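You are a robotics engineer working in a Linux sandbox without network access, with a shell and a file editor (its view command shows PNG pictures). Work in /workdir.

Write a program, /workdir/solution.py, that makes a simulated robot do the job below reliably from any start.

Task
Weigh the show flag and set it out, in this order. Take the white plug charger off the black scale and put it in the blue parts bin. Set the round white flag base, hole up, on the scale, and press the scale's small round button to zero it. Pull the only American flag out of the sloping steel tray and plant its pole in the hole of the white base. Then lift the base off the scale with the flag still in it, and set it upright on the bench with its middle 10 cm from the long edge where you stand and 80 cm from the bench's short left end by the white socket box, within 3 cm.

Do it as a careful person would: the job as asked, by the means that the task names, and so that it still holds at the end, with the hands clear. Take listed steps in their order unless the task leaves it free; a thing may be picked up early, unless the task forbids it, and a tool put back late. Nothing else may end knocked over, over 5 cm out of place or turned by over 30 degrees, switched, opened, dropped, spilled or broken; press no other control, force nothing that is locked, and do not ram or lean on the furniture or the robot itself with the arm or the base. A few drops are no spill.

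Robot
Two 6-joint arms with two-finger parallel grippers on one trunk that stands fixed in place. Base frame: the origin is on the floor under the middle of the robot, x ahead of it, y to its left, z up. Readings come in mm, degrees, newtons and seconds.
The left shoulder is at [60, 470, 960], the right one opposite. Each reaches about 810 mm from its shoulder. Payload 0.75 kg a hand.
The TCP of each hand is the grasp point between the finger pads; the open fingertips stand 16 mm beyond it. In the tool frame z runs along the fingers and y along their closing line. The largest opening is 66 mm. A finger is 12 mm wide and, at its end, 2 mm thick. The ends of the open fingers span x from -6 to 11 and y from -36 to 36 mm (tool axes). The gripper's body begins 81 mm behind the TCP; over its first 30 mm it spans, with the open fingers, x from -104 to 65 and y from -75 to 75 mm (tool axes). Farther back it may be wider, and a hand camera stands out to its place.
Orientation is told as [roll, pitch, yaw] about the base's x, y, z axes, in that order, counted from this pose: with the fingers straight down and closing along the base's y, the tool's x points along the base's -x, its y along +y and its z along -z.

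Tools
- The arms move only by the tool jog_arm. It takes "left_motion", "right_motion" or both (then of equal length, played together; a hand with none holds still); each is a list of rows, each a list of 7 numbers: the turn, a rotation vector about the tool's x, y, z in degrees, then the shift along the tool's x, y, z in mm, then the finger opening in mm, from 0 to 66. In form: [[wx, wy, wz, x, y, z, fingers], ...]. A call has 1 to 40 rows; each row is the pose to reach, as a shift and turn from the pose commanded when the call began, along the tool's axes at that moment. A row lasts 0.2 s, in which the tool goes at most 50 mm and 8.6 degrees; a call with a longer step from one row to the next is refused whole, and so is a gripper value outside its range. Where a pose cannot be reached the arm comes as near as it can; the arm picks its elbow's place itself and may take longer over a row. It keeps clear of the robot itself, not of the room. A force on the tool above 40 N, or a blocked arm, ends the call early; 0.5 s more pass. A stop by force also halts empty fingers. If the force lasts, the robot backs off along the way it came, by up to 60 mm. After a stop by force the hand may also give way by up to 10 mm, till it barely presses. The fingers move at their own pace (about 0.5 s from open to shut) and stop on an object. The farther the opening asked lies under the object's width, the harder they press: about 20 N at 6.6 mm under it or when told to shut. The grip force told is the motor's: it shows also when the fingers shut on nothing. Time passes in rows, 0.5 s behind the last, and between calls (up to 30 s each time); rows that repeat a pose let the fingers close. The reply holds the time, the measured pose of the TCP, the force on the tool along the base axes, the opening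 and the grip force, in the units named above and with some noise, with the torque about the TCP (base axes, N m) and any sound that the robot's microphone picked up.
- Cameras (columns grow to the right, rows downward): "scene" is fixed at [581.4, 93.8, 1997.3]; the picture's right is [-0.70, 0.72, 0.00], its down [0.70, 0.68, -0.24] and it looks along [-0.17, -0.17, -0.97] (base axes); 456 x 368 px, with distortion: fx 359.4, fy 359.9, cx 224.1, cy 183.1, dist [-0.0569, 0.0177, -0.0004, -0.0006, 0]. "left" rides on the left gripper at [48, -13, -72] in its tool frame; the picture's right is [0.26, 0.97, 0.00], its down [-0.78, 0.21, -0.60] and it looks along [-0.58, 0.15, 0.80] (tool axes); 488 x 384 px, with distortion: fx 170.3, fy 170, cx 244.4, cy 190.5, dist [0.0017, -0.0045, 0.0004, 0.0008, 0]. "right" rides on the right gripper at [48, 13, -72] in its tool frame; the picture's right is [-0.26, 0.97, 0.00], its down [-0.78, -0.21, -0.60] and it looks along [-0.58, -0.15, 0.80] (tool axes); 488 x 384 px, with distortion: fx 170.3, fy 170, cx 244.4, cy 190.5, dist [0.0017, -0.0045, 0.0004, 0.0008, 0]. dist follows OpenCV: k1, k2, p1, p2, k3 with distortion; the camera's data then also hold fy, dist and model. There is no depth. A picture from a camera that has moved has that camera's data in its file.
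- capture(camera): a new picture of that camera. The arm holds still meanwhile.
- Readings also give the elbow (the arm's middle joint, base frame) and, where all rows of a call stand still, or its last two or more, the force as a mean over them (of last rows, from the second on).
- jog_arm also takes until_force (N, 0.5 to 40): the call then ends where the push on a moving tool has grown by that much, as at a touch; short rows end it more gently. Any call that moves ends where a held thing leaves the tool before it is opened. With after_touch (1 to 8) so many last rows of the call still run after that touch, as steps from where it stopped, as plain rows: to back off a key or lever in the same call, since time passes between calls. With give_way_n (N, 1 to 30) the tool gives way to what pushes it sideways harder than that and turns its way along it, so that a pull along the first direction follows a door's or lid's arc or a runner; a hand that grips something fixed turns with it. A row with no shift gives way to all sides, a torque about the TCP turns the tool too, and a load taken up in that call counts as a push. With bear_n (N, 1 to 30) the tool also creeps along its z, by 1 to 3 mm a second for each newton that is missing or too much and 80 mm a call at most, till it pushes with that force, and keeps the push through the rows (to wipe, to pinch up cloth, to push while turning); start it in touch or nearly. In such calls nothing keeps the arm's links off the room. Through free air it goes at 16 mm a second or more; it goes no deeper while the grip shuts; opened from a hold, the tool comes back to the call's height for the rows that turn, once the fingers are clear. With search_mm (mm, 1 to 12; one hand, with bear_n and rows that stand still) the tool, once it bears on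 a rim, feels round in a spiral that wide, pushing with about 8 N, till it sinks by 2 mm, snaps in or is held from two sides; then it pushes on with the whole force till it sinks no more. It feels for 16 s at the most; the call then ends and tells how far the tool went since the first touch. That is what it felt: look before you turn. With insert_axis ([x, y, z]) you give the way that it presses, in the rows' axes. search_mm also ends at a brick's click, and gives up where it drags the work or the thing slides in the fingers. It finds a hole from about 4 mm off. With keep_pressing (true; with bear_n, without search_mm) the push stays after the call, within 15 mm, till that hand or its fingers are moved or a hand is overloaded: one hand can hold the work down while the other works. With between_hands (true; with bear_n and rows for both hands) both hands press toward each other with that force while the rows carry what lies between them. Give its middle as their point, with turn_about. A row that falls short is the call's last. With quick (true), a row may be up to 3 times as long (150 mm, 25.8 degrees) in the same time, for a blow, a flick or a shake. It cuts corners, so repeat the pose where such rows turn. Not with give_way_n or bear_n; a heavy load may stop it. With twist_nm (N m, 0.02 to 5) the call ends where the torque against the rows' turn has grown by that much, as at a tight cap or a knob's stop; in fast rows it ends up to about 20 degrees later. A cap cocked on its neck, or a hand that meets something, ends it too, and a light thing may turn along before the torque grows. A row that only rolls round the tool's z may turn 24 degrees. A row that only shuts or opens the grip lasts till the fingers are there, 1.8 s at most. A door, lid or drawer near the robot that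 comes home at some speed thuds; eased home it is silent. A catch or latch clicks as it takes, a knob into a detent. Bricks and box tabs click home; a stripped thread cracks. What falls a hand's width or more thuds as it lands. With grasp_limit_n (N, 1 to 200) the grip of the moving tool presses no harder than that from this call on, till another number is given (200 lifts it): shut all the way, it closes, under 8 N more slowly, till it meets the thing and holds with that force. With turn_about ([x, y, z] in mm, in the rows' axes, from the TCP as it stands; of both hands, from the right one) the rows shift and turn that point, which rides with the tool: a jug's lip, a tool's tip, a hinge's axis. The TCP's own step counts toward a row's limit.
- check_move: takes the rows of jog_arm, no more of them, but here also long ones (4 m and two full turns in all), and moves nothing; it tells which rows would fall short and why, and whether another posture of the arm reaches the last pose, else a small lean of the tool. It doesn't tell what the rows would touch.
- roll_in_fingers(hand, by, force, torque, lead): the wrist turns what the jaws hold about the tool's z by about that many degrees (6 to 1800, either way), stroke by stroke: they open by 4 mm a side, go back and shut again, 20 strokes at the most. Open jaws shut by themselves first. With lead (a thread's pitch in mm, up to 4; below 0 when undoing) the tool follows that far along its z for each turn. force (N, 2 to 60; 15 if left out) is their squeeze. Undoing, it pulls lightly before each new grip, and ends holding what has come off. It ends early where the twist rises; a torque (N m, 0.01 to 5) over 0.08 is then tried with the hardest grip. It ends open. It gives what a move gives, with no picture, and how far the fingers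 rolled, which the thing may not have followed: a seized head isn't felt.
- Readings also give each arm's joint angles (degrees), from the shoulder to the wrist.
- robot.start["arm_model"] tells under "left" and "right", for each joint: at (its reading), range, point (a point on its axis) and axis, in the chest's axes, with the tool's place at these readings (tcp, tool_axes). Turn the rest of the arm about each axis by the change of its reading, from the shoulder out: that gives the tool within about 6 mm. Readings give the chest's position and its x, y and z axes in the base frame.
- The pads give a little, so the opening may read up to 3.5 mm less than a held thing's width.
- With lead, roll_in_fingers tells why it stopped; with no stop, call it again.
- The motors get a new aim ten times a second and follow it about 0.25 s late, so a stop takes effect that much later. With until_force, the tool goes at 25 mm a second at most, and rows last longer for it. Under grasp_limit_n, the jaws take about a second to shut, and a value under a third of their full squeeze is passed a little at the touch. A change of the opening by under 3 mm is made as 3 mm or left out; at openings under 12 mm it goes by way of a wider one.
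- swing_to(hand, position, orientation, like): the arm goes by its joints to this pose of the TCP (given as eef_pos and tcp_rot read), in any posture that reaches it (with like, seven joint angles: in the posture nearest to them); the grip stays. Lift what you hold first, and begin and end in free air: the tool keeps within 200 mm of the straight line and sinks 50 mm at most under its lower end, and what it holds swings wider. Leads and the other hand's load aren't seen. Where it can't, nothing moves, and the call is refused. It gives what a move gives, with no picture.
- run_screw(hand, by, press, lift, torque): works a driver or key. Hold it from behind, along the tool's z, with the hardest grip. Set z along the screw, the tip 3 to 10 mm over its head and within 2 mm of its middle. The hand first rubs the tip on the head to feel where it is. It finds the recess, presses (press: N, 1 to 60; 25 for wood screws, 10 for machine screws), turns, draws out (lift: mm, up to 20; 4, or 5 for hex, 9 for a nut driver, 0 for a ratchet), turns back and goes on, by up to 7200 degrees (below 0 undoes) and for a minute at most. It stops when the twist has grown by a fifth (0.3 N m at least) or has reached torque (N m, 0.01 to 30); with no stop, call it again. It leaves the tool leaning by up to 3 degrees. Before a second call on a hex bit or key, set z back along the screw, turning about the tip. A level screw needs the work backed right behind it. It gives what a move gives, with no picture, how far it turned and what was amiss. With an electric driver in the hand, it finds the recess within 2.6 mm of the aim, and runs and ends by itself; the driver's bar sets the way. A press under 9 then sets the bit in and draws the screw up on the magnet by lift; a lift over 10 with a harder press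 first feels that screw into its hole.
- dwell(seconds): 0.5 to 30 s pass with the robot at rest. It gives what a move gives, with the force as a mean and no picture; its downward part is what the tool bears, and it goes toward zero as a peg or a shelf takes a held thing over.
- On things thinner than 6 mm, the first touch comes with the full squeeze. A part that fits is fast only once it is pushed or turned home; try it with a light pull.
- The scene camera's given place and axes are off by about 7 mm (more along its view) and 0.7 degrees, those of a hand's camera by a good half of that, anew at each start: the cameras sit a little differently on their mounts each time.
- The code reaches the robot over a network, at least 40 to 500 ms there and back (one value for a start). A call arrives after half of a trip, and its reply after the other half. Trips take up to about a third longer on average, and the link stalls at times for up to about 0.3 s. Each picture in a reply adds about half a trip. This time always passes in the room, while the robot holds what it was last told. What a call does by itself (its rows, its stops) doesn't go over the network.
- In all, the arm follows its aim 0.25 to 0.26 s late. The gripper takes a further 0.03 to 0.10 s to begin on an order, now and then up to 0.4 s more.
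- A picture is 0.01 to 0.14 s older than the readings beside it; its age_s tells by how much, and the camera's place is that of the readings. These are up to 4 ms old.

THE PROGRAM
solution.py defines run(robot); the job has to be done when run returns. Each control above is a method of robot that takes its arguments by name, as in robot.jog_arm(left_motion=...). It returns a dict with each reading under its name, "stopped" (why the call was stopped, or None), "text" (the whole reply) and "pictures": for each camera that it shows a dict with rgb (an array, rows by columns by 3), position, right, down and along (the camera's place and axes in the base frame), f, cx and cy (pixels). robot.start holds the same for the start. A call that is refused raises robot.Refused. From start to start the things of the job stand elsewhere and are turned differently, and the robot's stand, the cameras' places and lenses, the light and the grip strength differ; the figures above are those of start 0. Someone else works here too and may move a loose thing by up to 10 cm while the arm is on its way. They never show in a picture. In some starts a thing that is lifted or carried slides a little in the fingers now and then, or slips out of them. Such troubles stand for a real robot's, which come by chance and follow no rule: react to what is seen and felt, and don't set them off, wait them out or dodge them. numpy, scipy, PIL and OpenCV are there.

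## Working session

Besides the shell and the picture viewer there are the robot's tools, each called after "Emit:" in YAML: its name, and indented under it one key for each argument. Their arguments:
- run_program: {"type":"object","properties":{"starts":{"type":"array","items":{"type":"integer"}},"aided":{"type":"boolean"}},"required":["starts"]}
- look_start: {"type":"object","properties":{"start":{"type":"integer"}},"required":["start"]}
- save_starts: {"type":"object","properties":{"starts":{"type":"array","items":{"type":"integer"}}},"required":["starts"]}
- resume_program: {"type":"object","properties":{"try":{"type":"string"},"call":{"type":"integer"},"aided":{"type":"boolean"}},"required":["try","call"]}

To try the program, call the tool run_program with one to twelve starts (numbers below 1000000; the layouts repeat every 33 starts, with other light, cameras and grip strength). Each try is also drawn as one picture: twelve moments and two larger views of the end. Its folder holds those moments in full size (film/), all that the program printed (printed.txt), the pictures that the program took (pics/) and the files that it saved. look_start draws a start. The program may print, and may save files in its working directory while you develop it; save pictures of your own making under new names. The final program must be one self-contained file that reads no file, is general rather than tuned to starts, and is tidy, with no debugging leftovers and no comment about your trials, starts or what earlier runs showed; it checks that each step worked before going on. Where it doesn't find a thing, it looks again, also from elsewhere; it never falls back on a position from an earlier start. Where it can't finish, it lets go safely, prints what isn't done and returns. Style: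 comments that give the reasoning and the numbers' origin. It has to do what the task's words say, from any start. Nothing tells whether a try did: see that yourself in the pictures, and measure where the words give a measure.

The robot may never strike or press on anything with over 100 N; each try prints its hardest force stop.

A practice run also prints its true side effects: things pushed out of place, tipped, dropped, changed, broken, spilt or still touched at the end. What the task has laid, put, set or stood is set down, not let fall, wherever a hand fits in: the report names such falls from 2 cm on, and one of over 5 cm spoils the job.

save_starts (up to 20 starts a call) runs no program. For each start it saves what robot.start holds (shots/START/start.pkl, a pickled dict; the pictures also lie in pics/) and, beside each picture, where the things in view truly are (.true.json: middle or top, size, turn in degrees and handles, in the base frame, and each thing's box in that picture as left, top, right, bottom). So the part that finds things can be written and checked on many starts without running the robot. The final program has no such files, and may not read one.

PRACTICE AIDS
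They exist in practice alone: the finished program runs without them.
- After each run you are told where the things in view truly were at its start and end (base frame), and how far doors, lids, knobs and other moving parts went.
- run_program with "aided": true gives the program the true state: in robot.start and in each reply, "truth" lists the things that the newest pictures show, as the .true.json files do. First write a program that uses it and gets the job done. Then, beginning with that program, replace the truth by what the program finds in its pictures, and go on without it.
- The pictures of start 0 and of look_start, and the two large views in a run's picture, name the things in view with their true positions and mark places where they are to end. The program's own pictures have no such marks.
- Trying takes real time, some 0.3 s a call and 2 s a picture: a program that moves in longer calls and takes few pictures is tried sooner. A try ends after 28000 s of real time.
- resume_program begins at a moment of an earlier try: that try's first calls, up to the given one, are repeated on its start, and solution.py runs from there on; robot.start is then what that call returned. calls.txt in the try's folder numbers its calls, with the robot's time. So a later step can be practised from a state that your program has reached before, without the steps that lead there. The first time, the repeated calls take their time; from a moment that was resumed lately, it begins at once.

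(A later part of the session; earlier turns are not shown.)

```bash
cd /workdir && cat src/30_view.py src/40_calib.py
```

```text
# ---------------------------------------------------------------------------------------------
# Pictures
# ---------------------------------------------------------------------------------------------

def read_joints(reply, side):
    """The six joint angles as the motors tell them; the reading has a dummy in third place."""
    return np.delete(np.array(reply[side + "_joint angles"], float), 2) * SENSE[side]


def read_pose(reply, side):
    """The tool's pose as the motors tell it."""
    pose = shift(reply[side + "_eef_pos"])
    pose[:3, :3] = Rotation.from_euler("xyz", reply[side + "_tcp_rot"], degrees=True).as_matrix()
    return pose @ aim(0, 0)


class View:
    """One picture with its camera's data, and which of its pixels the robot itself hides."""

    def __init__(self, camera, picture, reply):
        self.camera = camera
        self.rgb = np.asarray(picture["rgb"], np.uint8)
        self.log_rgb = np.log(self.rgb.astype(np.float32) + 8)     # in which the light's level cancels
        self.focal = np.array([picture["f"], picture.get("fy", picture["f"])], float)
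        self.centre = np.array([picture["cx"], picture["cy"]], float)
        self.distortion = np.array(picture.get("dist", np.zeros(5)), float)
        self.told_pose = shift(picture["position"])
        self.told_pose[:3, :3] = Rotation.from_matrix(
            np.array([picture["right"], picture["down"], picture["along"]], float).T).as_matrix()
        self.pose = self.told_pose
        self.joints = read_joints(reply, camera) if camera in SIDES else None
        self.free_depth = np.full(self.rgb.shape[:2], np.inf, np.float32)
        for side in SIDES:
            if side == camera:
                self._hide_fingers(read_pose(reply, side), reply[side + "_finger_gap"])
            else:
                self.hide_balls(arm_balls(side, read_joints(reply, side), reply[side + "_finger_gap"]))

    @property
    def eye(self):
        return pos(self.pose)

    def hide_balls(self, balls, margin=6):
        pixels, depths = self.project(balls[:, :3])
        for k in np.argsort(-depths):
            if depths[k] > 2 * balls[k, 3] and np.isfinite(pixels[k]).all():
                radius = self.focal[0] * (balls[k, 3] + margin) / depths[k]
                cv2.circle(self.free_depth, pixels[k].astype(int).tolist(), int(radius) + 1, float(depths[k]), -1)

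    def _hide_fingers(self, tool, gap):
        # Each row: z, the span in x and the thickness of a finger, with 3 mm for the camera's error.
        sections = ((19, (-8, 12), 5), (-52, (-16, 34), 20))
        for sense in (-1, 1):
            corners = [[x, sense * (gap / 2 + y), z] for z, xs, thick in sections for x in xs for y in (-2, thick)]
            seen = apply(inverse(self.pose) @ tool, corners)
            outline = self.centre + self.focal * seen[:, :2] / np.maximum(seen[:, 2:], 1)
            cv2.fillConvexPoly(self.free_depth, cv2.convexHull(outline.astype(np.int32)), 0.0)

    def project(self, points):
        """Pixels and depths of points; NaN pixels for what is behind or far beside the camera."""
        seen = (np.asarray(points, float) - self.eye) @ self.pose[:3, :3]
        depth = seen[..., 2]
        x, y = (seen[..., k] / np.maximum(depth, 1e-3) for k in (0, 1))
        r2 = np.where((depth > 5) & (x * x + y * y < 4), x * x + y * y, np.nan)
        k1, k2, p1, p2, k3 = self.distortion
        radial = 1 + r2 * (k1 + r2 * (k2 + r2 * k3))
        bent = np.stack([x * radial + 2 * p1 * x * y + p2 * (r2 + 2 * x * x),
                         y * radial + p1 * (r2 + 2 * y * y) + 2 * p2 * x * y], -1)
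        return self.centre + self.focal * bent, depth

    def sample(self, image, pixels, outside=np.nan):
        """The image's values at pixels (a two-dimensional array of them)."""
        places = np.nan_to_num(pixels, nan=-9).astype(np.float32)
        return cv2.remap(image, places, None, cv2.INTER_LINEAR, borderValue=(outside,) * 4)

    def sees(self, points):
        """Which points lie in the picture and are not hidden by the robot."""
        pixels, depth = self.project(points)
        column, row = np.moveaxis(np.nan_to_num(pixels, nan=-9).round().astype(int), -1, 0)
        height, width = self.free_depth.shape
        inside = (column > 1) & (column < width - 2) & (row > 1) & (row < height - 2)
        return inside & (depth < self.free_depth[row * inside, column * inside])

    def look_up(self, points):
        """The log colours at a two-dimensional array of points; NaN where they are not seen."""
        colours = self.sample(self.log_rgb, self.project(points)[0])
        colours[~self.sees(points)] = np.nan
        return colours

    def bearings(self, points):
        """Unit vectors toward points, in the camera's own axes."""
        return unit((points - self.eye) @ self.pose[:3, :3])


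def level_grid(x, y, z, step):
    """The points of a level rectangle; looked up in a view they give a picture as from above."""
    xs, ys = np.meshgrid(np.arange(x[0], x[1], step), np.arange(y[0], y[1], step), indexing="ij")
    return np.stack([xs, ys, np.full_like(xs, z)], -1)


def lightness(log_rgb):
    return log_rgb.mean(-1)


def brightness(log_rgb):
    """Unlike lightness, it leaves a blurred edge where it is."""
    return np.exp(log_rgb).mean(-1) / 90


def blueness(log_rgb):
    return log_rgb[..., 2] - log_rgb[..., 0]


def find_bench(views, play):
    """The pose of the bench's near left corner, or None; play is how far the views may be off.

    Its sides show as a step from the brown top to white edging and, but for the near side where
    the frame may show, on to blue floor. The bench stands square to the robot.
    """
    step = 2.5
    grid = level_grid((150, 1350), (-1300, 1150), BENCH_TOP, step)
    colours = np.array([view.look_up(grid) for view in views])
    light, blue = lightness(colours), blueness(colours)
    sides = []
    for axis, inward in ((1, 1), (1, -1), (2, -1), (2, 1)):         # near, far, left, right
        def inside(image, distance):
            return np.roll(image, -inward * round(distance / step), axis)
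        edging = np.minimum(inside(light, 2.5) - inside(light, 10), inside(light, 2.5) - inside(light, -5) + 0.3)
        floor = inside(blue, -5) - inside(blue, 10)
        brown = np.abs(inside(blue, 10) - inside(blue, 30)) + np.abs(inside(light, 10) - inside(light, 30)) < 0.25
        line = np.nan_to_num(np.clip(edging / 0.4, 0, 1) + np.clip(floor / 0.5 - 0.2, 0, 1)) * brown
        sides.append(np.cumsum(line.max(0), 2 - axis) * step)
    deep, long = np.round(BENCH_SIZE / step).astype(int)
    i, j = np.meshgrid(np.arange(grid.shape[0] - deep), np.arange(long, grid.shape[1]), indexing="ij")
    near = sides[0][i, j] - sides[0][i, j - long * 2 // 3]          # the tray hides the rest
    far = sides[1][i + deep, j] - sides[1][i + deep, j - long]
    left = sides[2][i + deep, j] - sides[2][i, j]
    right = sides[3][i + deep, j - long] - sides[3][i + deep * 2 // 5, j - long]
    # The near and left sides set the corner; their opposites need to fit only within the play.
    size = 2 * round(play / step) + 1
    far, right = (0.6 * maximum_filter(side, size) + 0.1 * side for side in (far, right))
    best = np.unravel_index(np.argmax(near + far + left + right), i.shape)
    if min(near[best] + far[best], left[best] + right[best]) < 100:
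        return None
    return shift(grid[i[best], j[best]])


# ---------------------------------------------------------------------------------------------
# Calibration: the motors' zeros are off by up to a few degrees, and the cameras sit a little askew
# ---------------------------------------------------------------------------------------------

class Calibration:
    """The errors of the joints' zeros and of the cameras' mounts, found from overlapping pictures."""

    # Per arm: six joints, then its camera's turn and shift. Last the scene camera's turn and shift.
    # The spreads follow the robot's description.
    SPREAD = np.r_[np.tile([0.7, 0.4, 0.4, 3, 3, 3, 0.35, 0.35, 0.35, 3, 3, 6], 2), [0.7] * 3, 7, 7, 15]

    def __init__(self):
        self.errors = np.zeros(len(self.SPREAD))

    def joint_errors(self, side, errors=None):
        return (self.errors if errors is None else errors)[12 * SIDES.index(side):][:6]

    def camera_poses(self, views, errors=None):
        errors = self.errors if errors is None else errors
        poses = np.array([view.told_pose for view in views])
        for camera, start in (("left", 6), ("right", 18), ("scene", 24)):
            own = [k for k, view in enumerate(views) if view.camera == camera]
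            if own and camera in SIDES:
                joints = np.array([views[k].joints for k in own])
                true = tool_at(camera, joints + self.joint_errors(camera, errors))
                poses[own] = true @ inverse(tool_at(camera, joints)) @ poses[own]
            poses[own] = poses[own] @ shift(errors[start + 3:start + 6]) @ swivel(errors[start:start + 3])
        return poses

    def place(self, views):
        for view, pose in zip(views, self.camera_poses(views)):
            view.pose = pose

    def solve(self, views, bench):
        """Fits the errors to the views; tells how far, in mm, the views then still disagree."""
        x, y = pos(bench)[:2]
        area = (x - 40, x + 620), (y - 1180, y - 150)
        pairs = self._match_corners(views, area)
        if len(pairs) < 60:
            return np.inf
        for scale in (10, 3, 1):
            self._fit(views, lambda poses: self._ray_misses(poses, pairs), scale)
        misses = np.abs(self._ray_misses(self.camera_poses(views), pairs))
        good = pairs[misses < 3]
        for search in (6, 3):
            marks = self._match_grain(views, area, search)
            self._fit(views, lambda poses: np.r_[0.5 * self._ray_misses(poses, good),
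                                                 self._mark_misses(poses, marks)], 1)
        return np.median(np.abs(self._ray_misses(self.camera_poses(views), pairs)))

    def _fit(self, views, misses, scale):
        def residuals(errors):
            miss = misses(self.camera_poses(views, errors)) / scale
            return np.r_[np.sign(miss) * np.sqrt(np.log1p(miss * miss)), errors / self.SPREAD]  # Cauchy's loss

        self.errors = least_squares(residuals, self.errors, x_scale=self.SPREAD, max_nfev=25).x
        self.place(views)

    @staticmethod
    def _match_corners(views, area):
        """SIFT features that two views share: rows of both views' numbers and both bearings.

        Seen as from above, all views have one scale and heading, which makes matching easy.
        """
        step = 1.5
        grid = level_grid(*area, BENCH_TOP + 15, step)
        sift, found = cv2.SIFT_create(contrastThreshold=0.02), []
        for view in views:
            grey = view.sample(cv2.cvtColor(view.rgb, cv2.COLOR_RGB2GRAY), view.project(grid)[0], 0)
            keys, codes = sift.detectAndCompute(grey, cv2.erode(np.uint8(view.sees(grid)), np.ones((9, 9))))
            points = np.array([grid[0, 0] + [key.pt[1] * step, key.pt[0] * step, 0] for key in keys])
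            found.append((points, np.array([key.angle for key in keys]), codes))
        pairs = []
        for a, b in itertools.combinations(range(len(views)), 2):
            (points_a, angles_a, codes_a), (points_b, angles_b, codes_b) = found[a], found[b]
            if min(len(points_a), len(points_b)) < 3:
                continue
            for best, second in cv2.BFMatcher().knnMatch(codes_a, codes_b, k=2):
                i, j = best.queryIdx, best.trainIdx
                if (best.distance < 0.7 * second.distance and abs(wrap(angles_a[i] - angles_b[j])) < 25
                        and np.linalg.norm(points_a[i] - points_b[j]) < 90):
                    pairs.append([a, b, *views[a].bearings(points_a[i]), *views[b].bearings(points_b[j])])
        return np.array(pairs)

    @staticmethod
    def _ray_misses(poses, pairs):
        """By how much the two rays to each shared feature miss each other."""
        a, b = poses[pairs[:, 0].astype(int)], poses[pairs[:, 1].astype(int)]
        across = np.cross(np.einsum("nij,nj->ni", a[:, :3, :3], pairs[:, 2:5]),
                          np.einsum("nij,nj->ni", b[:, :3, :3], pairs[:, 5:8]))
        return ((pos(b) - pos(a)) * across).sum(1) / np.maximum(np.linalg.norm(across, axis=1), 0.15)

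    @staticmethod
    def _match_grain(views, area, search):
        """Patches of the bench top's faint mottle in several views: patch number, view, bearing.

        They are known to lie at the bench's height, which the features on other things are not.
        """
        step, half = 1.5, 14
        grid = level_grid(*area, BENCH_TOP, step)
        grains, bare, sharpness = [], [], []
        for view in views:
            colours = view.look_up(grid)
            blur = np.linalg.norm(grid - view.eye, axis=-1) ** 2 / (view.eye[2] - BENCH_TOP)
            plain = bare_bench(colours) & (blur < 750)
            weight = cv2.erode(np.uint8(plain), np.ones((5, 5))).astype(np.float32)
            light = np.nan_to_num(lightness(colours)) * weight
            fine, coarse = (cv2.GaussianBlur(light, (0, 0), s) / (cv2.GaussianBlur(weight, (0, 0), s) + 1e-4)
                            for s in (1.3, 7))
            grains.append((fine - coarse) * weight)
            bare.append(cv2.blur(weight, (2 * half + 5,) * 2) > 0.97)
            sharpness.append(-blur)
        marks, edge = [], half + search + 1
        places = itertools.product(range(edge, grid.shape[0] - edge, 18), range(edge, grid.shape[1] - edge, 18))
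        for number, (i, j) in enumerate(places):
            seen = [k for k in range(len(views)) if bare[k][i, j]]
            if len(seen) < 2:
                continue
            model = grains[max(seen, key=lambda k: sharpness[k][i, j])][i - half:i + half + 1, j - half:j + half + 1]
            for k in seen:
                fit = cv2.matchTemplate(grains[k][i - edge:i + edge + 1, j - edge:j + edge + 1], model,
                                        cv2.TM_CCOEFF_NORMED)
                a, b = np.unravel_index(fit.argmax(), fit.shape)
                if fit[a, b] > 0.6 and min(a, b) > 0 and max(a, b) < len(fit) - 1:
                    offset = np.array([summit(fit[:, b], a), summit(fit[a], b), search + 1]) - search - 1
                    marks.append([number, k, *views[k].bearings(grid[i, j] + step * offset)])
        return np.reshape(marks, (-1, 5))

    @staticmethod
    def _mark_misses(poses, marks):
        """How far each view puts a patch from where the views put it on average."""
        cameras, numbers = poses[marks[:, 1].astype(int)], marks[:, 0].astype(int)
        rays = np.einsum("nij,nj->ni", cameras[:, :3, :3], marks[:, 2:])
        spots = pos(cameras) + rays * (BENCH_TOP - pos(cameras)[:, 2:]) / rays[:, 2:]
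        counts = np.bincount(numbers)[numbers]
        return np.concatenate([spots[:, k] - np.bincount(numbers, spots[:, k])[numbers] / counts for k in (0, 1)])


def summit(values, index):
    """Where the parabola through a peak of sampled values and its two neighbours has its top."""
    before, top, after = values[index - 1:index + 2]
    return index + 0.5 * (before - after) / min(before - 2 * top + after, -1e-9)


def bare_bench(colours):
    """Which cells of a picture from above show nothing but the bench's top, its commonest colour."""
    light, blue = (cv2.GaussianBlur(image, (0, 0), 1.2) for image in (lightness(colours), blueness(colours)))
    slope = np.hypot(*np.gradient(light))
    smooth = slope < 0.02
    if not smooth.any():
        return smooth
    brown = smooth & (blue < np.percentile(blue[smooth], 40) + 0.1)
    return smooth & (np.abs(light - np.median(light[brown])) < 0.45) & (np.abs(blue - np.median(blue[brown])) < 0.08)
```

```bash
cd /workdir && cat src/35_find.py
```

```text
# ---------------------------------------------------------------------------------------------
# Finding the things by their outlines
# ---------------------------------------------------------------------------------------------

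def slab(length, width, rounding, *heights, middle=0.0):
    """Points round a rectangle with rounded corners (or a circle), at each of these heights."""
    angles = np.radians(np.arange(7.5, 360, 15))
    ring = np.c_[np.cos(angles), np.sin(angles)]
    ring = rounding * ring + np.sign(ring) * (np.array([length, width]) / 2 - rounding) + [middle, 0]
    return np.vstack([np.c_[ring, np.full(len(ring), float(z))] for z in heights])


@dataclass
class Appearance:
    """What tells a thing from its surroundings in a picture."""

    tone: object        # the quality of colour in which it differs from them
    parts: list         # convex parts, the whole first: their points, and +1 if they are higher in tone, 0 if either way
    face: float         # the height of the outline that is seen from straight above
    yaws: np.ndarray    # the ways it may be turned


APPEARANCES = {
    # The scale is black, but where it mirrors a lamp it is lighter than the bench.
    "scale": Appearance(lightness, [(np.vstack([slab(222, 172, 20, 3), slab(217, 167, 20, SCALE_HEIGHT)]), 0),
                                    (slab(25, 61, 1, SCALE_HEIGHT, middle=DISPLAY[0]), 1)],
                        SCALE_HEIGHT, np.arange(-60, 61, 3)),
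    "charger": Appearance(lightness, [(slab(42, 36, 5, 3, 23), 1)], 23, np.arange(0, 180, 10)),
    "base": Appearance(lightness, [(slab(71, 71, 35.5, 4.5), 1)], 4.5, np.zeros(1)),
    "bin": Appearance(blueness, [(np.vstack([slab(140, 90, 2, 0), slab(146, 98, 6, 64)]), 1)], 64, np.arange(0, 180, 3)),
}


def silhouette(points, eye, count):
    """Even steps round the outline of a convex part as an eye sees it, and the outward directions."""
    nearest = np.clip(eye, points.min(0), points.max(0)) - eye      # looking this way, all of it lies ahead
    axes = np.linalg.svd([nearest])[2]
    rays = (points - eye) @ axes.T
    corners = points[cv2.convexHull(np.float32(rays[:, 1:] / rays[:, :1]), returnPoints=False)[:, 0]]
    sides = np.roll(corners, -1, 0) - corners
    lengths = np.linalg.norm(sides, axis=1)
    marks = (np.arange(count) + 0.5) / count * lengths.sum()
    k = np.searchsorted(np.cumsum(lengths), marks)
    spots = corners[k] + sides[k] * (1 - (np.cumsum(lengths)[k] - marks) / lengths[k])[:, None]
    outward = unit(np.cross(sides[k], spots - eye))
    return spots, outward * np.sign((outward * (spots - points.mean(0))).sum(1))[:, None]


def pixel_size(view, points):
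    """How many mm of a level surface one pixel covers there, in the worse direction."""
    rays = points - view.eye
    return (rays * rays).sum(-1) / np.maximum(-rays[..., 2], 1) / view.focal[0]


def likely_poses(look, views, area, floor, count=4):
    """The places within an area where the edges seen from above best follow the thing's outline."""
    step = 2.5
    reach = int(max(np.linalg.norm(points[:, :2], axis=1).max() for points, _ in look.parts) / step) + 2
    grid = level_grid(*(np.array(area) + [-reach * step, reach * step]), floor + look.face, step)
    edges, weights = 0, 1e-3
    for view in views:
        slope = np.array(np.gradient(cv2.GaussianBlur(look.tone(view.look_up(grid)), (5, 5), 1)))
        weight = np.isfinite(slope).all(0) / (4 + pixel_size(view, grid) ** 2)
        edges = edges + np.nan_to_num(slope / (np.hypot(*slope) + 0.04)) * weight      # any clear edge counts alike
        weights = weights + weight
    scores = []
    for yaw in look.yaws:
        kernel = np.zeros((2, 2 * reach + 1, 2 * reach + 1))
        for points, sign in look.parts:
            spots, outward = silhouette(apply(turn("z", yaw), points), 5000 * UP, 60)
            for (i, j), normal in zip(np.round(spots[:, :2] / step).astype(int) + reach, outward[:, :2]):
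                kernel[:, i, j] -= (sign or -1) * normal
        scores.append(sum(cv2.filter2D(edges[k] / weights, -1, kernel[k]) for k in (0, 1))[reach:-reach, reach:-reach])
    best = np.max(scores, 0)
    peaks = np.argwhere(best == maximum_filter(best, 9))
    return [shift([*grid[i + reach, j + reach, :2], floor]) @ turn("z", look.yaws[np.argmax([s[i, j] for s in scores])])
            for i, j in sorted(peaks, key=lambda ij: -best[tuple(ij)])[:count]]


def edge_offsets(view, tone, pose, points, sign, search):
    """Looks across a convex part's outline for its edge, up to search mm to either side.

    Returns rows of a point on the outline, the outward direction, how far out the edge was found
    (NaN if not at all) and the size of a pixel there; none for what the view does not show.
    """
    spots, outward = silhouette(points, pos(inverse(pose) @ view.pose), 48)
    spots, outward = apply(pose, spots), outward @ pose[:3, :3].T
    size = 1 / np.linalg.norm(view.project(spots + outward)[0] - view.project(spots)[0], axis=1)
    across = np.arange(-1, 1.001, 1 / 16) * (search + 2 * size[:, None])
    samples = spots[:, None] + across[..., None] * outward[:, None]
    drop = (tone(view.look_up(samples - 0.7 * size[:, None, None] * outward[:, None]))
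            - tone(view.look_up(samples + 0.7 * size[:, None, None] * outward[:, None])))
    seen = np.isfinite(drop[:, 10:-10]).all(1) & (size < 5)
    drop = np.nan_to_num(sign * drop if sign else np.abs(drop))
    # Of several edges the nearer one is preferred; its place is the middle of the drop's peak.
    peak = np.argmax(np.minimum(drop, 0.5 + 0.1 * drop) * np.hanning(45)[6:-6], axis=1)[:, None]
    height, place = np.take_along_axis(drop, peak, 1), np.take_along_axis(across, peak, 1)
    mass = np.maximum(drop - height / 2, 1e-9) * (np.abs(across - place) < 2 * size[:, None]) + 1e-12
    offset = np.where(height[:, 0] > 0.06, (mass * across).sum(1) / mass.sum(1), np.nan)
    return np.c_[spots, outward, offset, size][seen]


def robust_fit(effect, offset, noise, stiffness, search):
    """The change that explains most offsets (NaN for none), each one's miss in units of noise, and the change's spread."""
    change = np.zeros(len(stiffness))
    for spread in np.geomspace(2 * search, 1.5, 6):
        miss = np.nan_to_num((offset - effect @ change) / noise, nan=1e9)
        weight = 1 / noise ** 2 / (1 + (miss / spread) ** 2) ** 2
        doubt = np.linalg.inv(effect.T @ (effect * weight[:, None]) + np.diag(stiffness))
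        change = doubt @ effect.T @ (weight * np.nan_to_num(offset))
    return change, miss, np.sqrt(np.diag(doubt))


def fit_outline(look, views, pose, searches=(6, 3, 1.5)):
    """Shifts and turns a thing on its support till its outlines lie on edges in the sharpest views.

    Also tells the share of the outline that then does, for its worst part; NaN if too little is in sight.
    """
    views = sorted((view for view in views if view.sees(apply(pose, look.parts[0][0])).mean() > 0.3),
                   key=lambda view: pixel_size(view, pos(pose)))[:8]
    for search in searches:
        parts = [np.vstack([np.zeros((0, 8))] + [edge_offsets(view, look.tone, pose, *part, search) for view in views])
                 for part in look.parts]
        if len(parts[0]) < 20:
            return pose, np.nan
        parts = [part for part in parts if len(part) >= 20]
        spots, outward, offset, size = (np.vstack(parts)[:, k] for k in (slice(0, 3), slice(3, 6), 6, 7))
        # Unknowns: x, y, the turn (as mm at 50 mm), and how far blur and bloom widen every outline.
        effect = np.c_[outward[:, :2], np.cross(spots - pos(pose), outward)[:, 2] / 50, size]
        noise = np.hypot(0.5, 0.4 * size)
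        change, miss, _ = robust_fit(effect, offset, noise, [0.1, 0.1, 1, 5], search)
        pose = shift([*change[:2], 0]) @ pose @ turn("z", np.degrees(change[2] / 50) * (len(look.yaws) > 1))
    owner = np.repeat(np.arange(len(parts)), [len(part) for part in parts])
    return pose, (np.bincount(owner, (np.abs(miss) < 1.5) / noise ** 2) / np.bincount(owner, 1 / noise ** 2)).min()


def trim_bench(views, bench):
    """The bench's corner to about 2 mm, from its thin white edging in steep views; or None."""
    offsets = np.arange(-60, 61.0)
    corner = []
    for across, along, span in ((0, 1, (-900, -20)), (1, 0, (20, 730))):
        points = np.zeros((60, len(offsets), 3))
        points[..., across], points[..., along] = offsets, np.linspace(*span, 60)[:, None]
        points = apply(bench, points)
        profile = np.zeros(len(offsets))
        for view in views:
            light = lightness(view.look_up(points))
            ridge = light - np.maximum(np.roll(light, 7, 1), np.roll(light, -7, 1))
            profile += np.nan_to_num(np.clip(ridge, 0, 0.5) * (pixel_size(view, points) < 5)).sum(0)
        best = 8 + int(np.argmax(profile[8:-8]))
        if profile[best] < 1 + 2 * np.median(profile):
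            return None
        corner.append(offsets[best])
    return bench @ shift([corner[0] + 4, corner[1] - 4, 0])     # the top begins inside the edging


def zero_likeness(view, scale):
    """How well the scale's display matches "0 g": the correlation with a ring that has nothing before it.

    The writing is centred, so with more digits none of them stands at this place.
    """
    step, play = 0.5, 5
    grid = level_grid((-9.5, 12.5), (-1, 25), 0, step)
    ring = np.abs(np.hypot((grid[..., 0] - 1.5) / 6.3, (grid[..., 1] - 8) / 3.8) - 1) < 0.24
    model = cv2.GaussianBlur(np.float32(ring), (0, 0), 1.5)[play:-play, play:-play]
    light = lightness(view.sample(view.log_rgb, view.project(apply(scale @ shift(DISPLAY), grid))[0], 0.0))
    return cv2.matchTemplate(-light, model, cv2.TM_CCOEFF_NORMED).max()


def best_line(scores, limit):
    """The straight line down an image that gathers the highest score: its end columns, from the middle."""
    ends = np.array(list(itertools.product(range(-limit, limit + 1), repeat=2)))
    share = np.linspace(0, 1, len(scores))
    columns = np.round(ends[:, :1] * (1 - share) + ends[:, 1:] * share).astype(int) + scores.shape[1] // 2
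    totals = np.nan_to_num(scores)[np.arange(len(scores)), columns].mean(1)
    return ends[totals >= totals.max() - 0.02 * np.ptp(totals)].mean(0), totals.max()


def pole_ridge(view, points, across):
    """From 0 to 1, how much warmer in colour a view is at these points than just beside the pole."""
    beside = POLE_WIDTH / 2 + 2 * view.project(points[0, 0])[1] / view.focal[0]
    middle, one, other = (blueness(view.look_up(points + k * beside * across)) for k in (0, -1, 1))
    return np.clip((np.minimum(one, other) - middle) / 0.15, 0, 1)


def sight_pole(view, flag, span, search):
    """Where a view shows the bare pole between two heights, within search mm of its expected place.

    Returns the direction across the pole in that view and two points on it, or None.
    """
    spine = apply(flag, np.linspace(*span, 40)[:, None] * UP)
    seen = np.flatnonzero(view.sees(spine))
    if len(seen) < 12:
        return None
    ends = spine[seen[[0, -1]]]
    across = unit(np.cross(flag[:3, 2], ends[0] - view.eye))

    def strip(step, limit):
        return np.linspace(*ends, 40)[:, None] + np.arange(-limit, limit + 1)[:, None] * step * across

    # First by its tan colour, then finely by its two edges.
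    limit = int(search / 0.7)
    columns, share = best_line(pole_ridge(view, strip(0.7, limit), across), limit)
    if share < 0.35:
        return None
    ends = ends + 0.7 * columns[:, None] * across
    points, half_pixel = strip(0.08, 15), 0.6 * view.project(ends.mean(0))[1] / view.focal[0] * across
    edges = [np.linalg.norm(view.look_up(points + rim + half_pixel) - view.look_up(points + rim - half_pixel), axis=-1)
             for rim in (POLE_WIDTH / 2 * across, -POLE_WIDTH / 2 * across)]
    columns, _ = best_line(sum(edge / (edge.max(1, keepdims=True) + 0.1) for edge in edges), 15)
    return across, ends + 0.08 * columns[:, None] * across


def fit_pole(views, flag, span, search, lean):
    """The flag's pose from views of its pole, and the number of views that show it.

    It is expected within search mm and about lean degrees; what the views leave open stays as it was.
    """
    for reach in (search, 3):
        sightings = [seen for view in views if (seen := sight_pole(view, flag, span, reach))]
        # Unknowns: the sideways shift at the span's two ends, in the flag's own x and y.
        # A sighting is good to 0.4 mm, which sets the weight of what was expected.
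        expected = np.array([[1, 1] / np.float64(search), [1, -1] / np.radians(lean * np.diff(span))])
        effect, offset = [0.4 * np.kron(expected, np.eye(2))], [np.zeros(4)]
        for across, points in sightings:
            across, points = across @ flag[:3, :3], apply(inverse(flag), points)
            share = (points[:, 2:] - span[0]) / (span[1] - span[0])
            effect.append(np.c_[(1 - share) * across[:2], share * across[:2]])
            offset.append(points @ across)
        shifts = np.linalg.lstsq(np.vstack(effect), np.concatenate(offset), rcond=None)[0]
        low, high = np.c_[shifts.reshape(2, 2), span]
        flag = flag @ shift(low) @ swivel(np.degrees(np.cross(UP, unit(high - low)))) @ shift(-span[0] * UP)
    return flag, len(sightings)


def sight_hub(view, base, search):
    """Where a view shows the middle of the hub's top, and by how much that may be wrong sideways.

    The outlines of disc, hub and hole all count, since glare may wash out any of them.
    """
    across = unit(np.cross(UP, pos(base) - view.eye))
    parts = ((slab(71, 71, 35.5, 0, 6), 1), (np.vstack([slab(26, 26, 13, 7), slab(19, 19, 9.5, HUB_HEIGHT)]), 0),
             (slab(HOLE_WIDTH, HOLE_WIDTH, HOLE_WIDTH / 2, HUB_HEIGHT), -1))
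    for reach in (search, 2, 1):
        edges = [edge_offsets(view, brightness, base, points, sign, reach) for points, sign in parts]
        owner = np.repeat(np.eye(3), [len(part) for part in edges], 0)
        outward, offset, size = (np.vstack(edges)[:, k] for k in (slice(3, 6), 6, 7))
        # Unknowns: the shift sideways and upward, and how far blur and bloom widen each outline.
        effect = np.c_[outward @ across, outward[:, 2], owner * size[:, None]]
        noise = np.hypot(0.15, 0.3 * size) * (owner @ [1.5, 1, 2])
        change, miss, doubt = robust_fit(effect, offset, noise, [0.01, 0.01, 3, 3, 3], 2 * reach)
        base = shift(change[0] * across + change[1] * UP) @ base
    return pos(base) + HUB_HEIGHT * UP, doubt[0], owner.T @ (np.abs(miss) < 1.5) / np.maximum(owner.sum(0), 1)


def sight_hole(view, base, search=6.0):
    """Where a view shows the dark hole in the white hub's top, or None."""
    step, reach = 0.25, search + 6
    grid = apply(base, level_grid((-reach, reach + step), (-reach, reach + step), HUB_HEIGHT, step))
    if view.sees(grid).mean() < 0.6:
        return None
    light = lightness(view.sample(view.log_rgb, view.project(grid)[0], 6.0))
    dark = np.clip(np.percentile(light, 90) - light, 0, 0.3)    # the hole's lit side counts like its shaded one
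    radius = np.hypot(*np.mgrid[-24:25, -24:25]) * step
    inside, ring = radius < HOLE_WIDTH / 2, (radius > HOLE_WIDTH / 2 + 0.5) & (radius < 6)
    fit = cv2.matchTemplate(dark, np.float32(inside / inside.sum() - ring / ring.sum()), cv2.TM_CCORR)
    if fit.max() < 0.08:
        return None
    return np.average(grid[24:-24, 24:-24].reshape(-1, 3), 0, np.maximum(fit - 0.8 * fit.max(), 0).ravel())


def foot_height(view, flag, search=35.0):
    """How far up the flag's own axis a view shows the pole to begin, or NaN."""
    heights = np.arange(-search, search, 0.5)
    spine = apply(flag, heights[:, None] * UP)
    sight = unit(pos(flag) - view.eye)
    ridge = pole_ridge(view, spine[:, None], unit(np.cross(flag[:3, 2], sight)))[:, 0]
    start = int(np.argmax(np.cumsum(np.where(ridge < 0.4, -3, np.nan_to_num(ridge))[::-1])[::-1]))
    if start < 6 or not np.isfinite(ridge[start - 6:start + 6]).all() or ridge[start:start + 20].mean() < 0.5:
        return np.nan
    steepness = abs(sight @ flag[:3, 2])        # seen aslant, the round end seems to reach farther
    return heights[start] + 0.7 * POLE_WIDTH / 2 * steepness / np.sqrt(1 - steepness ** 2)
```

```bash
cd /workdir && cat src/50_arm.py src/70_cell.py
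```

```text
# ---------------------------------------------------------------------------------------------
# Driving one arm
# ---------------------------------------------------------------------------------------------

WIDE = 66.0                                     # the fingers' largest opening
FAST, GENTLE, SLOW = 40.0, 22.0, 7.0            # top speeds in mm per row; jog_arm allows 50


class Arm:
    """Moves an arm along planned joint angles in spite of its sag and friction.

    All poses and angles that pass in and out are true ones; only the rows sent are the motors'.
    """

    def __init__(self, side, link):
        self.side, self.link = side, link
        self.gap = link.reply[side + "_finger_gap"]         # as last ordered
        self.command = read_pose(link.reply, side)          # rows count from here
        self.command_known = False
        self.lag_trim = np.zeros((2, 6))

    @property
    def errors(self):
        return self.link.calibration.joint_errors(self.side)

    @property
    def told_joints(self):
        """From the told pose, which is finer than the told angles, unless that is ambiguous."""
        rough = read_joints(self.link.reply, self.side)
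        fine = joints_for(self.side, read_pose(self.link.reply, self.side))
        return fine if np.abs(fine - rough).max() < 4 else rough

    @property
    def joints(self):
        return self.told_joints + self.errors

    @property
    def pose(self):
        return tool_at(self.side, self.joints)

    @property
    def width(self):
        return self.link.reply[self.side + "_finger_gap"]

    def lag_band(self, joints):
        """How far each joint rests from its command after turning forward, and after turning back.

        Measured by stepping each joint to and fro. The shoulder's figure grows with the arm's
        overhang; lag_trim holds what the moves of this run add to the figures.
        """
        elbow, wrist, _ = links(self.side, joints)
        overhang = sum(np.linalg.norm((point - SHOULDER[self.side])[:2]) for point in (elbow, wrist)) / 2
        band = np.array([[-0.17, 0.4, 0.15, -0.2, -0.2, -0.3],
                         [0.17, 0.83 + 0.0041 * overhang, 0.95, 0.2, 0.4, 0.3]]) + self.lag_trim
        return band[0], np.maximum(band[1], band[0])

    def sync(self):
        """At the start and after a stop the command is unknown: orders the present pose outright."""
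        if self.command_known:
            return
        joints = self.told_joints
        joints = joints - np.mean(self.lag_band(joints), 0)
        self.command = tool_at(self.side, joints)
        angles = Rotation.from_matrix((self.command @ aim(0, 0))[:3, :3]).as_euler("xyz", degrees=True)
        self.link.call("swing_to", hand=self.side, position=pos(self.command).tolist(), orientation=angles.tolist(),
                       like=np.insert(joints * SENSE[self.side], 2, 0).tolist())
        self.command_known = True

    def send(self, commands, **options):
        """Plays commanded poses as rows, with more rows put in where a step would be too long."""
        poses = [self.command]
        for pose in commands:
            step = inverse(poses[-1]) @ pose
            count = int(max(np.linalg.norm(pos(step)) / 48, np.linalg.norm(turn_of(step)) / 8.2)) + 1
            poses.extend(blend(poses[-1], pose, np.arange(1, count + 1) / count))
        for first in range(1, len(poses), 40):
            steps = inverse(self.command) @ np.array(poses[first:first + 40])
            rows = np.c_[turn_of(steps), pos(steps), np.full(len(steps), self.gap)]
            reply = self.link.call("jog_arm", **{self.side + "_motion": rows.tolist()}, **options)
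            self.command = self.command @ steps[-1]
            if reply["stopped"]:
                self.command_known = False
                raise Setback(f"{self.side} arm: {reply['stopped']}")

    def follow(self, leg, speed, learn=False):
        """Goes from where the arm is along a leg of joint angles.

        With the elbow nearly straight, friction alone can read as 40 N and stop the arm. It then
        goes on more slowly.
        """
        for slowing in (1, 2, 4):
            try:
                return self._play(leg, speed / slowing, learn)
            except Setback as stop:
                if slowing == 4 or "force" not in str(stop) or self.joints[2] > 60:
                    raise
                leg = leg[np.argmin(np.linalg.norm((leg[:-1] - self.joints) * JOINT_LEVER, axis=1)):]

    def _play(self, leg, speed, learn):
        """Sends a leg as rows that ease in and out, and that lead each joint by its lag."""
        self.sync()
        leg = np.vstack([self.joints, leg[1:]]) - self.errors
        tools = tool_at(self.side, leg)
        steps = inverse(tools[:-1]) @ tools[1:]
        travel = np.max([np.linalg.norm(pos(steps), axis=1), 6 * np.linalg.norm(turn_of(steps), axis=1),
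                         4 * np.abs(np.diff(leg, axis=0)).max(1)], 0)
        travel *= np.interp(leg[1:, 2], [36, 55], [2.2, 1])     # stretched, friction reads as a large force
        along = np.r_[0, np.cumsum(travel + 1e-6)]
        count = int(max(1.6 * along[-1] / speed, np.sqrt(along[-1] / 2))) + 1
        marks = along[-1] * (1 - np.cos(np.pi * np.arange(count + 1) / count)) / 2
        wanted = np.array([np.interp(marks, along, angles) for angles in leg.T]).T
        # A joint that turns round stands still until its command has crossed the band of lag, so
        # the command crosses it within the first tenth of a degree.
        lag = np.nan_to_num(leg[0] - joints_for(self.side, self.command))
        commands = []
        for before, joints in zip(wanted, wanted[1:]):
            low, high = self.lag_band(joints)
            change = joints - before
            lag = np.where(change > 0, np.maximum(lag - 20 * change, np.minimum(low, lag + 20 * change)),
                           np.minimum(lag - 20 * change, np.maximum(high, lag + 20 * change)))
            commands.append(joints - lag)
        self.send(tool_at(self.side, np.array(commands)))
        if learn:
            at_edge = np.abs(np.array([low, high]) - lag) < 0.02
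            gain = np.array([0.5, 0.6, 0.6, 0.2, 0.4, 0.2])     # the roll joints read noisily
            self.lag_trim = np.clip(self.lag_trim + at_edge * gain * (self.told_joints - wanted[-1]), -1, 1)

    def glide(self, pose, speed=SLOW, learn=False):
        """Takes the tool straight to a pose."""
        leg = joints_for(self.side, blend(self.pose, pose, np.linspace(0, 1, 25)))
        if not np.isfinite(leg).all() or np.abs(np.diff(leg, axis=0)).max() > 25:
            raise Setback(f"the {self.side} arm has no straight way to {pos(pose).round()}")
        self.follow(leg, speed, learn)

    def settle(self, pose, within=1.5, speed=SLOW):
        """The same, and corrects what the readings then show to be missing."""
        for _ in range(4):
            self.glide(pose, speed, learn=True)
            if np.linalg.norm(pos(self.pose) - pos(pose)) < within:
                break

    def rest(self):
        """Takes the lead off the joints. With it, friction lets them creep on by some mm in ten seconds."""
        self.sync()
        joints = self.told_joints
        self.send([tool_at(self.side, joints - np.mean(self.lag_band(joints), 0))])

    def press(self, force, back, **options):
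        """Pushes straight down till it bears with a force, then rises by back. Tells how low the tool got."""
        self.sync()
        down = -UP @ self.command[:3, :3]
        try:
            self.send([self.command] * 12, bear_n=force, insert_axis=down.tolist(), **options)
            lowest = self.pose
            self.send([raised(self.command, back * k / 4) for k in range(1, 5)])
        finally:
            self.command_known = False      # the robot has shifted it to make the force
        return lowest

    def fingers(self, gap, **options):
        self.sync()
        self.gap = float(np.clip(gap, 0, WIDE))
        self.send([self.command], **options)


class Link:
    """The calls to the robot, with its latest readings and the calibration that corrects them."""

    def __init__(self, robot):
        self.robot, self.reply, self.calibration = robot, robot.start, Calibration()

    def call(self, name, **arguments):
        self.reply = getattr(self.robot, name)(**arguments)
        return self.reply

    def view(self, camera):
        view = View(camera, self.robot.capture(camera=camera)["pictures"][camera], self.reply)
        self.calibration.place([view])
        return view


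# ---------------------------------------------------------------------------------------------
# The robot in its room: safe moves and looks
# ---------------------------------------------------------------------------------------------

# The share of an outline that lies on edges is 0.6 to 0.9 for the thing itself, and for chance
# clutter mostly under 0.3.
GOOD_FIT, POOR_FIT = 0.5, 0.3


def combos(*axes):
    """All combinations of the values on these axes, as one flat array per axis."""
    return [values.ravel() for values in np.meshgrid(*axes, indexing="ij")]


def cheapest(costs):
    """The index of the least cost in an array of any shape."""
    return np.unravel_index(np.argmin(costs), np.shape(costs))


def pointing(target, azimuth, tilt, distance, roll=0.0):
    """Tool poses that point at a target, which the hand's camera then sees just clear of the fingers."""
    distance = np.asarray(distance, float)
    return shift(target) @ aim(azimuth, tilt, roll) @ shift(np.stack([0 * distance - 8, 0 * distance, -distance], -1))


class Cell:
    """Both arms, and what is known of the things around them."""

    def __init__(self, robot):
        self.link = Link(robot)
        self.arms = {side: Arm(side, self.link) for side in SIDES}
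        self.bench = None
        self.things = {}                                # name: pose, of what stands free
        self.held = {side: {} for side in SIDES}        # name: pose in the tool's axes

    def space(self, side, without=(), gap=None, planning=False):
        """The obstacles for an arm; when planning ahead, without its load and the other arm."""
        boxes = furniture_boxes(self.bench)
        for name, pose in self.things.items():
            if name not in without:
                boxes += thing_boxes(name, pose)
        if "scale" not in self.things:
            # Until the things are found, the tray's place is rough too, and the flag stands in it.
            boxes += [box(self.bench, (-40, 400), (-1000, -150), (0, 70)),
                      box(self.bench @ TRAY, (-125, 25), (-110, 25), (0, 260))]
        gap = self.arms[side].width if gap is None else gap
        if planning:
            return Space(side, gap, boxes)
        other = self.arms[OTHER[side]]
        return Space(side, gap, boxes, arm_balls(other.side, other.joints, other.width, self.load(other.side)),
                     self.load(side))

    def load(self, side, names=THING_BALLS):
        return np.vstack([NO_BALLS] + [moved_balls(pose, THING_BALLS[name])
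                                       for name, pose in self.held[side].items() if name in names])

    def holder(self, name):
        return next((side for side in SIDES if name in self.held[side]), None)

    def attach(self, side, names):
        for name in names:
            self.held[side][name] = inverse(self.arms[side].pose) @ self.things.pop(name)

    def detach(self, side):
        for name, pose in self.held[side].items():
            self.things[name] = self.arms[side].pose @ pose
        self.held[side] = {}

    # Moves

    def travel(self, side, pose, margin=22.0, speed=FAST):
        """Takes a hand to a pose by any free way."""
        arm = self.arms[side]
        start, goal = np.clip(arm.joints, JOINT_LOW, JOINT_HIGH), joints_for(side, pose)
        for room in (margin, 0.7 * margin, 0.4 * margin):
            legs = joint_path(self.space(side), start, goal, room)
            if legs:
                for leg in legs:
                    arm.follow(leg, speed if room == margin else GENTLE)
                return
        raise Setback(f"the {side} arm finds no free way to {pos(pose).round()}")

    def carry(self, side, pose):
        """The same with what it holds kept upright, and as low as the things in the way allow."""
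        arm = self.arms[side]
        lean = np.degrees(np.cross(arm.pose[:3, :3] @ pose[2, :3], UP))
        if np.linalg.norm(lean) > 3:
            arm.glide(shift(pos(arm.pose)) @ swivel(lean) @ shift(-pos(arm.pose)) @ arm.pose)
        start = tool_at(side, np.clip(arm.joints, JOINT_LOW + 0.3, JOINT_HIGH - 0.3))
        for headroom, margin in ((10, 14), (70, 14), (70, 7), (200, 7)):
            legs = upright_path(self.space(side), start, pose, margin, max(start[2, 3], pose[2, 3]) + headroom)
            if legs:
                for leg in legs:
                    arm.follow(leg, GENTLE)
                return
        raise Setback(f"the {side} arm finds no way to carry its load to {pos(pose).round()}")

    def park(self, side):
        """Folds an arm up above its shoulder, turned a little outward, away from the other's work."""
        joints = np.array([10 if side == "left" else -10, -38, 95, 0, 100, 0])
        if np.abs(self.arms[side].joints - joints).max() > 6:
            self.travel(side, tool_at(side, joints), margin=35)

    # Looks

    def view(self, camera):
        view = self.link.view(camera)
        for side in SIDES:
            view.hide_balls(moved_balls(self.arms[side].pose, self.load(side, ("charger", "base"))), 3)
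        return view

    def viewpoints(self, side, target, distance, tilts, size, unlike=()):
        """Poses with a free sight of a place, the best first, and their costs.

        They lie at about that distance and, if there is room, in other directions than the eyes given.
        """
        azimuth, tilt, far, roll = combos(np.arange(-180, 180, 15), tilts, distance * np.array([1, 1.3, 1.7, 2.2, 3]),
                                          [0, -60, 60, 180])
        poses = pointing(target, azimuth, tilt, far, roll)
        eyes = apply(poses, [CAMERA_BALL[side][:3]])[:, 0]
        space = self.space(side)
        cost = space.strain(poses, 25) + 2 * np.log(far / distance) + np.abs(roll) / 300
        for eye in unlike:
            cost += 6 * (unit((eyes - target)[:, :2]) @ unit((eye - target)[:2])) ** 2
        return ((poses[k], cost[k]) for k in np.argsort(cost)[:np.isfinite(cost).sum()]
                if space.in_sight(eyes[k], target, size))

    def look_at(self, sides, target, distance=110.0, tilts=(0, 15, 30, 45), size=60.0, unlike=()):
        """A view of a place, by whichever of these hands gets the best one."""
        best = [(*first, side) for side in sides
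                if (first := next(self.viewpoints(side, target, distance, tilts, size, unlike), None))]
        if not best:
            raise Setback(f"no hand can get a look at {np.round(target)}")
        pose, _, side = min(best, key=lambda option: option[1])
        self.travel(side, pose, 25)
        return self.view(side)

    def survey_poses(self, side, count, rng):
        """Poses that look at the bench's front strip, with the wrist bent in many different ways."""
        tries = 4000
        spots = apply(self.bench, rng.uniform([60, -860, 0], [380, -400, 0], (tries, 3)))
        distance = rng.uniform(130, 380, tries)
        poses = pointing(spots, bearing(spots - SHOULDER[side]) + rng.uniform(-70, 70, tries),
                         rng.uniform(-15, 50, tries), distance, rng.uniform(-150, 150, tries))
        joints = joints_for(side, poses)
        free = self.space(side, planning=True).clearance(joints) > 55
        free &= ((joints > [-80, -35, 48, -110, 25, -150]) & (joints < [80, 70, 145, 110, 115, 150])).all(1)
        if free.sum() < count:
            raise Setback(f"the {side} hand has too few places to look from")
        poses, joints, worth = poses[free], joints[free], distance[free] ** -0.7
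        spread = joints / [25, 30, 50, 45, 30, 70]
        chosen = [int(np.argmax(worth))]
        while len(chosen) < count:
            chosen.append(int(np.argmax(cdist(spread, spread[chosen]).min(1) * worth)))
        tour, here = [], self.arms[side].joints
        while chosen:
            chosen.sort(key=lambda k: -np.linalg.norm((joints[k] - here) * JOINT_LEVER))
            tour.append(chosen.pop())
            here = joints[tour[-1]]
        return poses[tour]

    # Keeping track of the things

    def on_scale(self, point):
        return "scale" in self.things and (np.abs(apply(inverse(self.things["scale"]), [point])[0, :2]) < [108, 84]).all()

    def relocate(self, name, pose):
        """Notes a thing's new pose; what stands on the scale or in the base has gone with it."""
        old = self.things.get(name, pose)
        if name == "base":
            pose = shift(pos(pose) - pos(old)) @ old        # it is round: pictures don't tell its heading
        riders = [rider for rider, place in self.things.items() if rider in THING_BALLS and (
            name == "scale" and self.on_scale(pos(place)) or name == "base" and np.linalg.norm(pos(place) - pos(old)) < 15)]
        self.things.update({rider: pose @ inverse(old) @ self.things[rider] for rider in riders})
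        self.things[name] = pose

    def search(self, name, views, middle, reach):
        """Looks for a thing near a place, on the bench or on the scale; tells whether it was found."""
        look, area = APPEARANCES[name], middle[:2, None] + np.outer(np.broadcast_to(reach, 2), [-1, 1])
        floors = (0.0, SCALE_HEIGHT) if name in THING_BALLS else (0.0,)
        fits = [fit_outline(look, views, pose) for floor in floors
                for pose in likely_poses(look, views, area, BENCH_TOP + floor)
                if len(floors) == 1 or self.on_scale(pos(pose)) == (floor > 0)]
        fits = [(pose, share) for pose, share in fits if share >= GOOD_FIT]
        if fits:
            self.relocate(name, max(fits, key=lambda fit: fit[1])[0])
        return bool(fits)

    def refit(self, name, views):
        """Tells whether the views show a thing where it was last known, and if so refines its pose."""
        pose, share = fit_outline(APPEARANCES[name], views, self.things[name])
        if share >= GOOD_FIT:
            self.relocate(name, pose)
        return share >= GOOD_FIT

    def watch(self):
        """Someone may move things at any time: looks for those that the scene camera misses at their place."""
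        scene = self.view("scene")
        for name in [name for name in APPEARANCES if name in self.things]:
            if fit_outline(APPEARANCES[name], [scene], self.things[name])[1] < POOR_FIT:
                self.look_for(name)

    def look_for(self, name):
        """Finds a thing within 130 mm of where it was last known, with new looks from changing directions."""
        sides = [side for side in SIDES if "pole" not in self.held[side]]       # a flag must not be swung about
        views = []
        for distance in (110, 110, 200, 300):
            views.append(self.look_at(sides, pos(self.things[name]), distance, size=90, unlike=[v.eye for v in views]))
            if self.refit(name, views[-1:]) or len(views) > 1 and self.search(name, views, pos(self.things[name]), 130):
                return
        raise Setback(f"the {name} is not to be seen")

    def make_sure(self, side, name):
        """With a hand poised at a thing, refines the thing's pose; a setback if it has been moved."""
        arm, planned = self.arms[side], self.things[name]
        poised = arm.pose
        if not self.refit(name, [self.view(side)]):
            self.look_for(name)         # glare or the hand itself may only have hidden it
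        change = inverse(planned) @ self.things[name]
        if np.linalg.norm(pos(change)) > 10 or np.linalg.norm(turn_of(change)) > 10:
            raise Setback(f"the {name} has been moved")
        if not self.held[OTHER[side]]:
            self.park(OTHER[side])
        if np.linalg.norm(pos(arm.pose) - pos(poised)) > 5:
            self.travel(side, poised)
        return self.things[name] @ inverse(planned)
```

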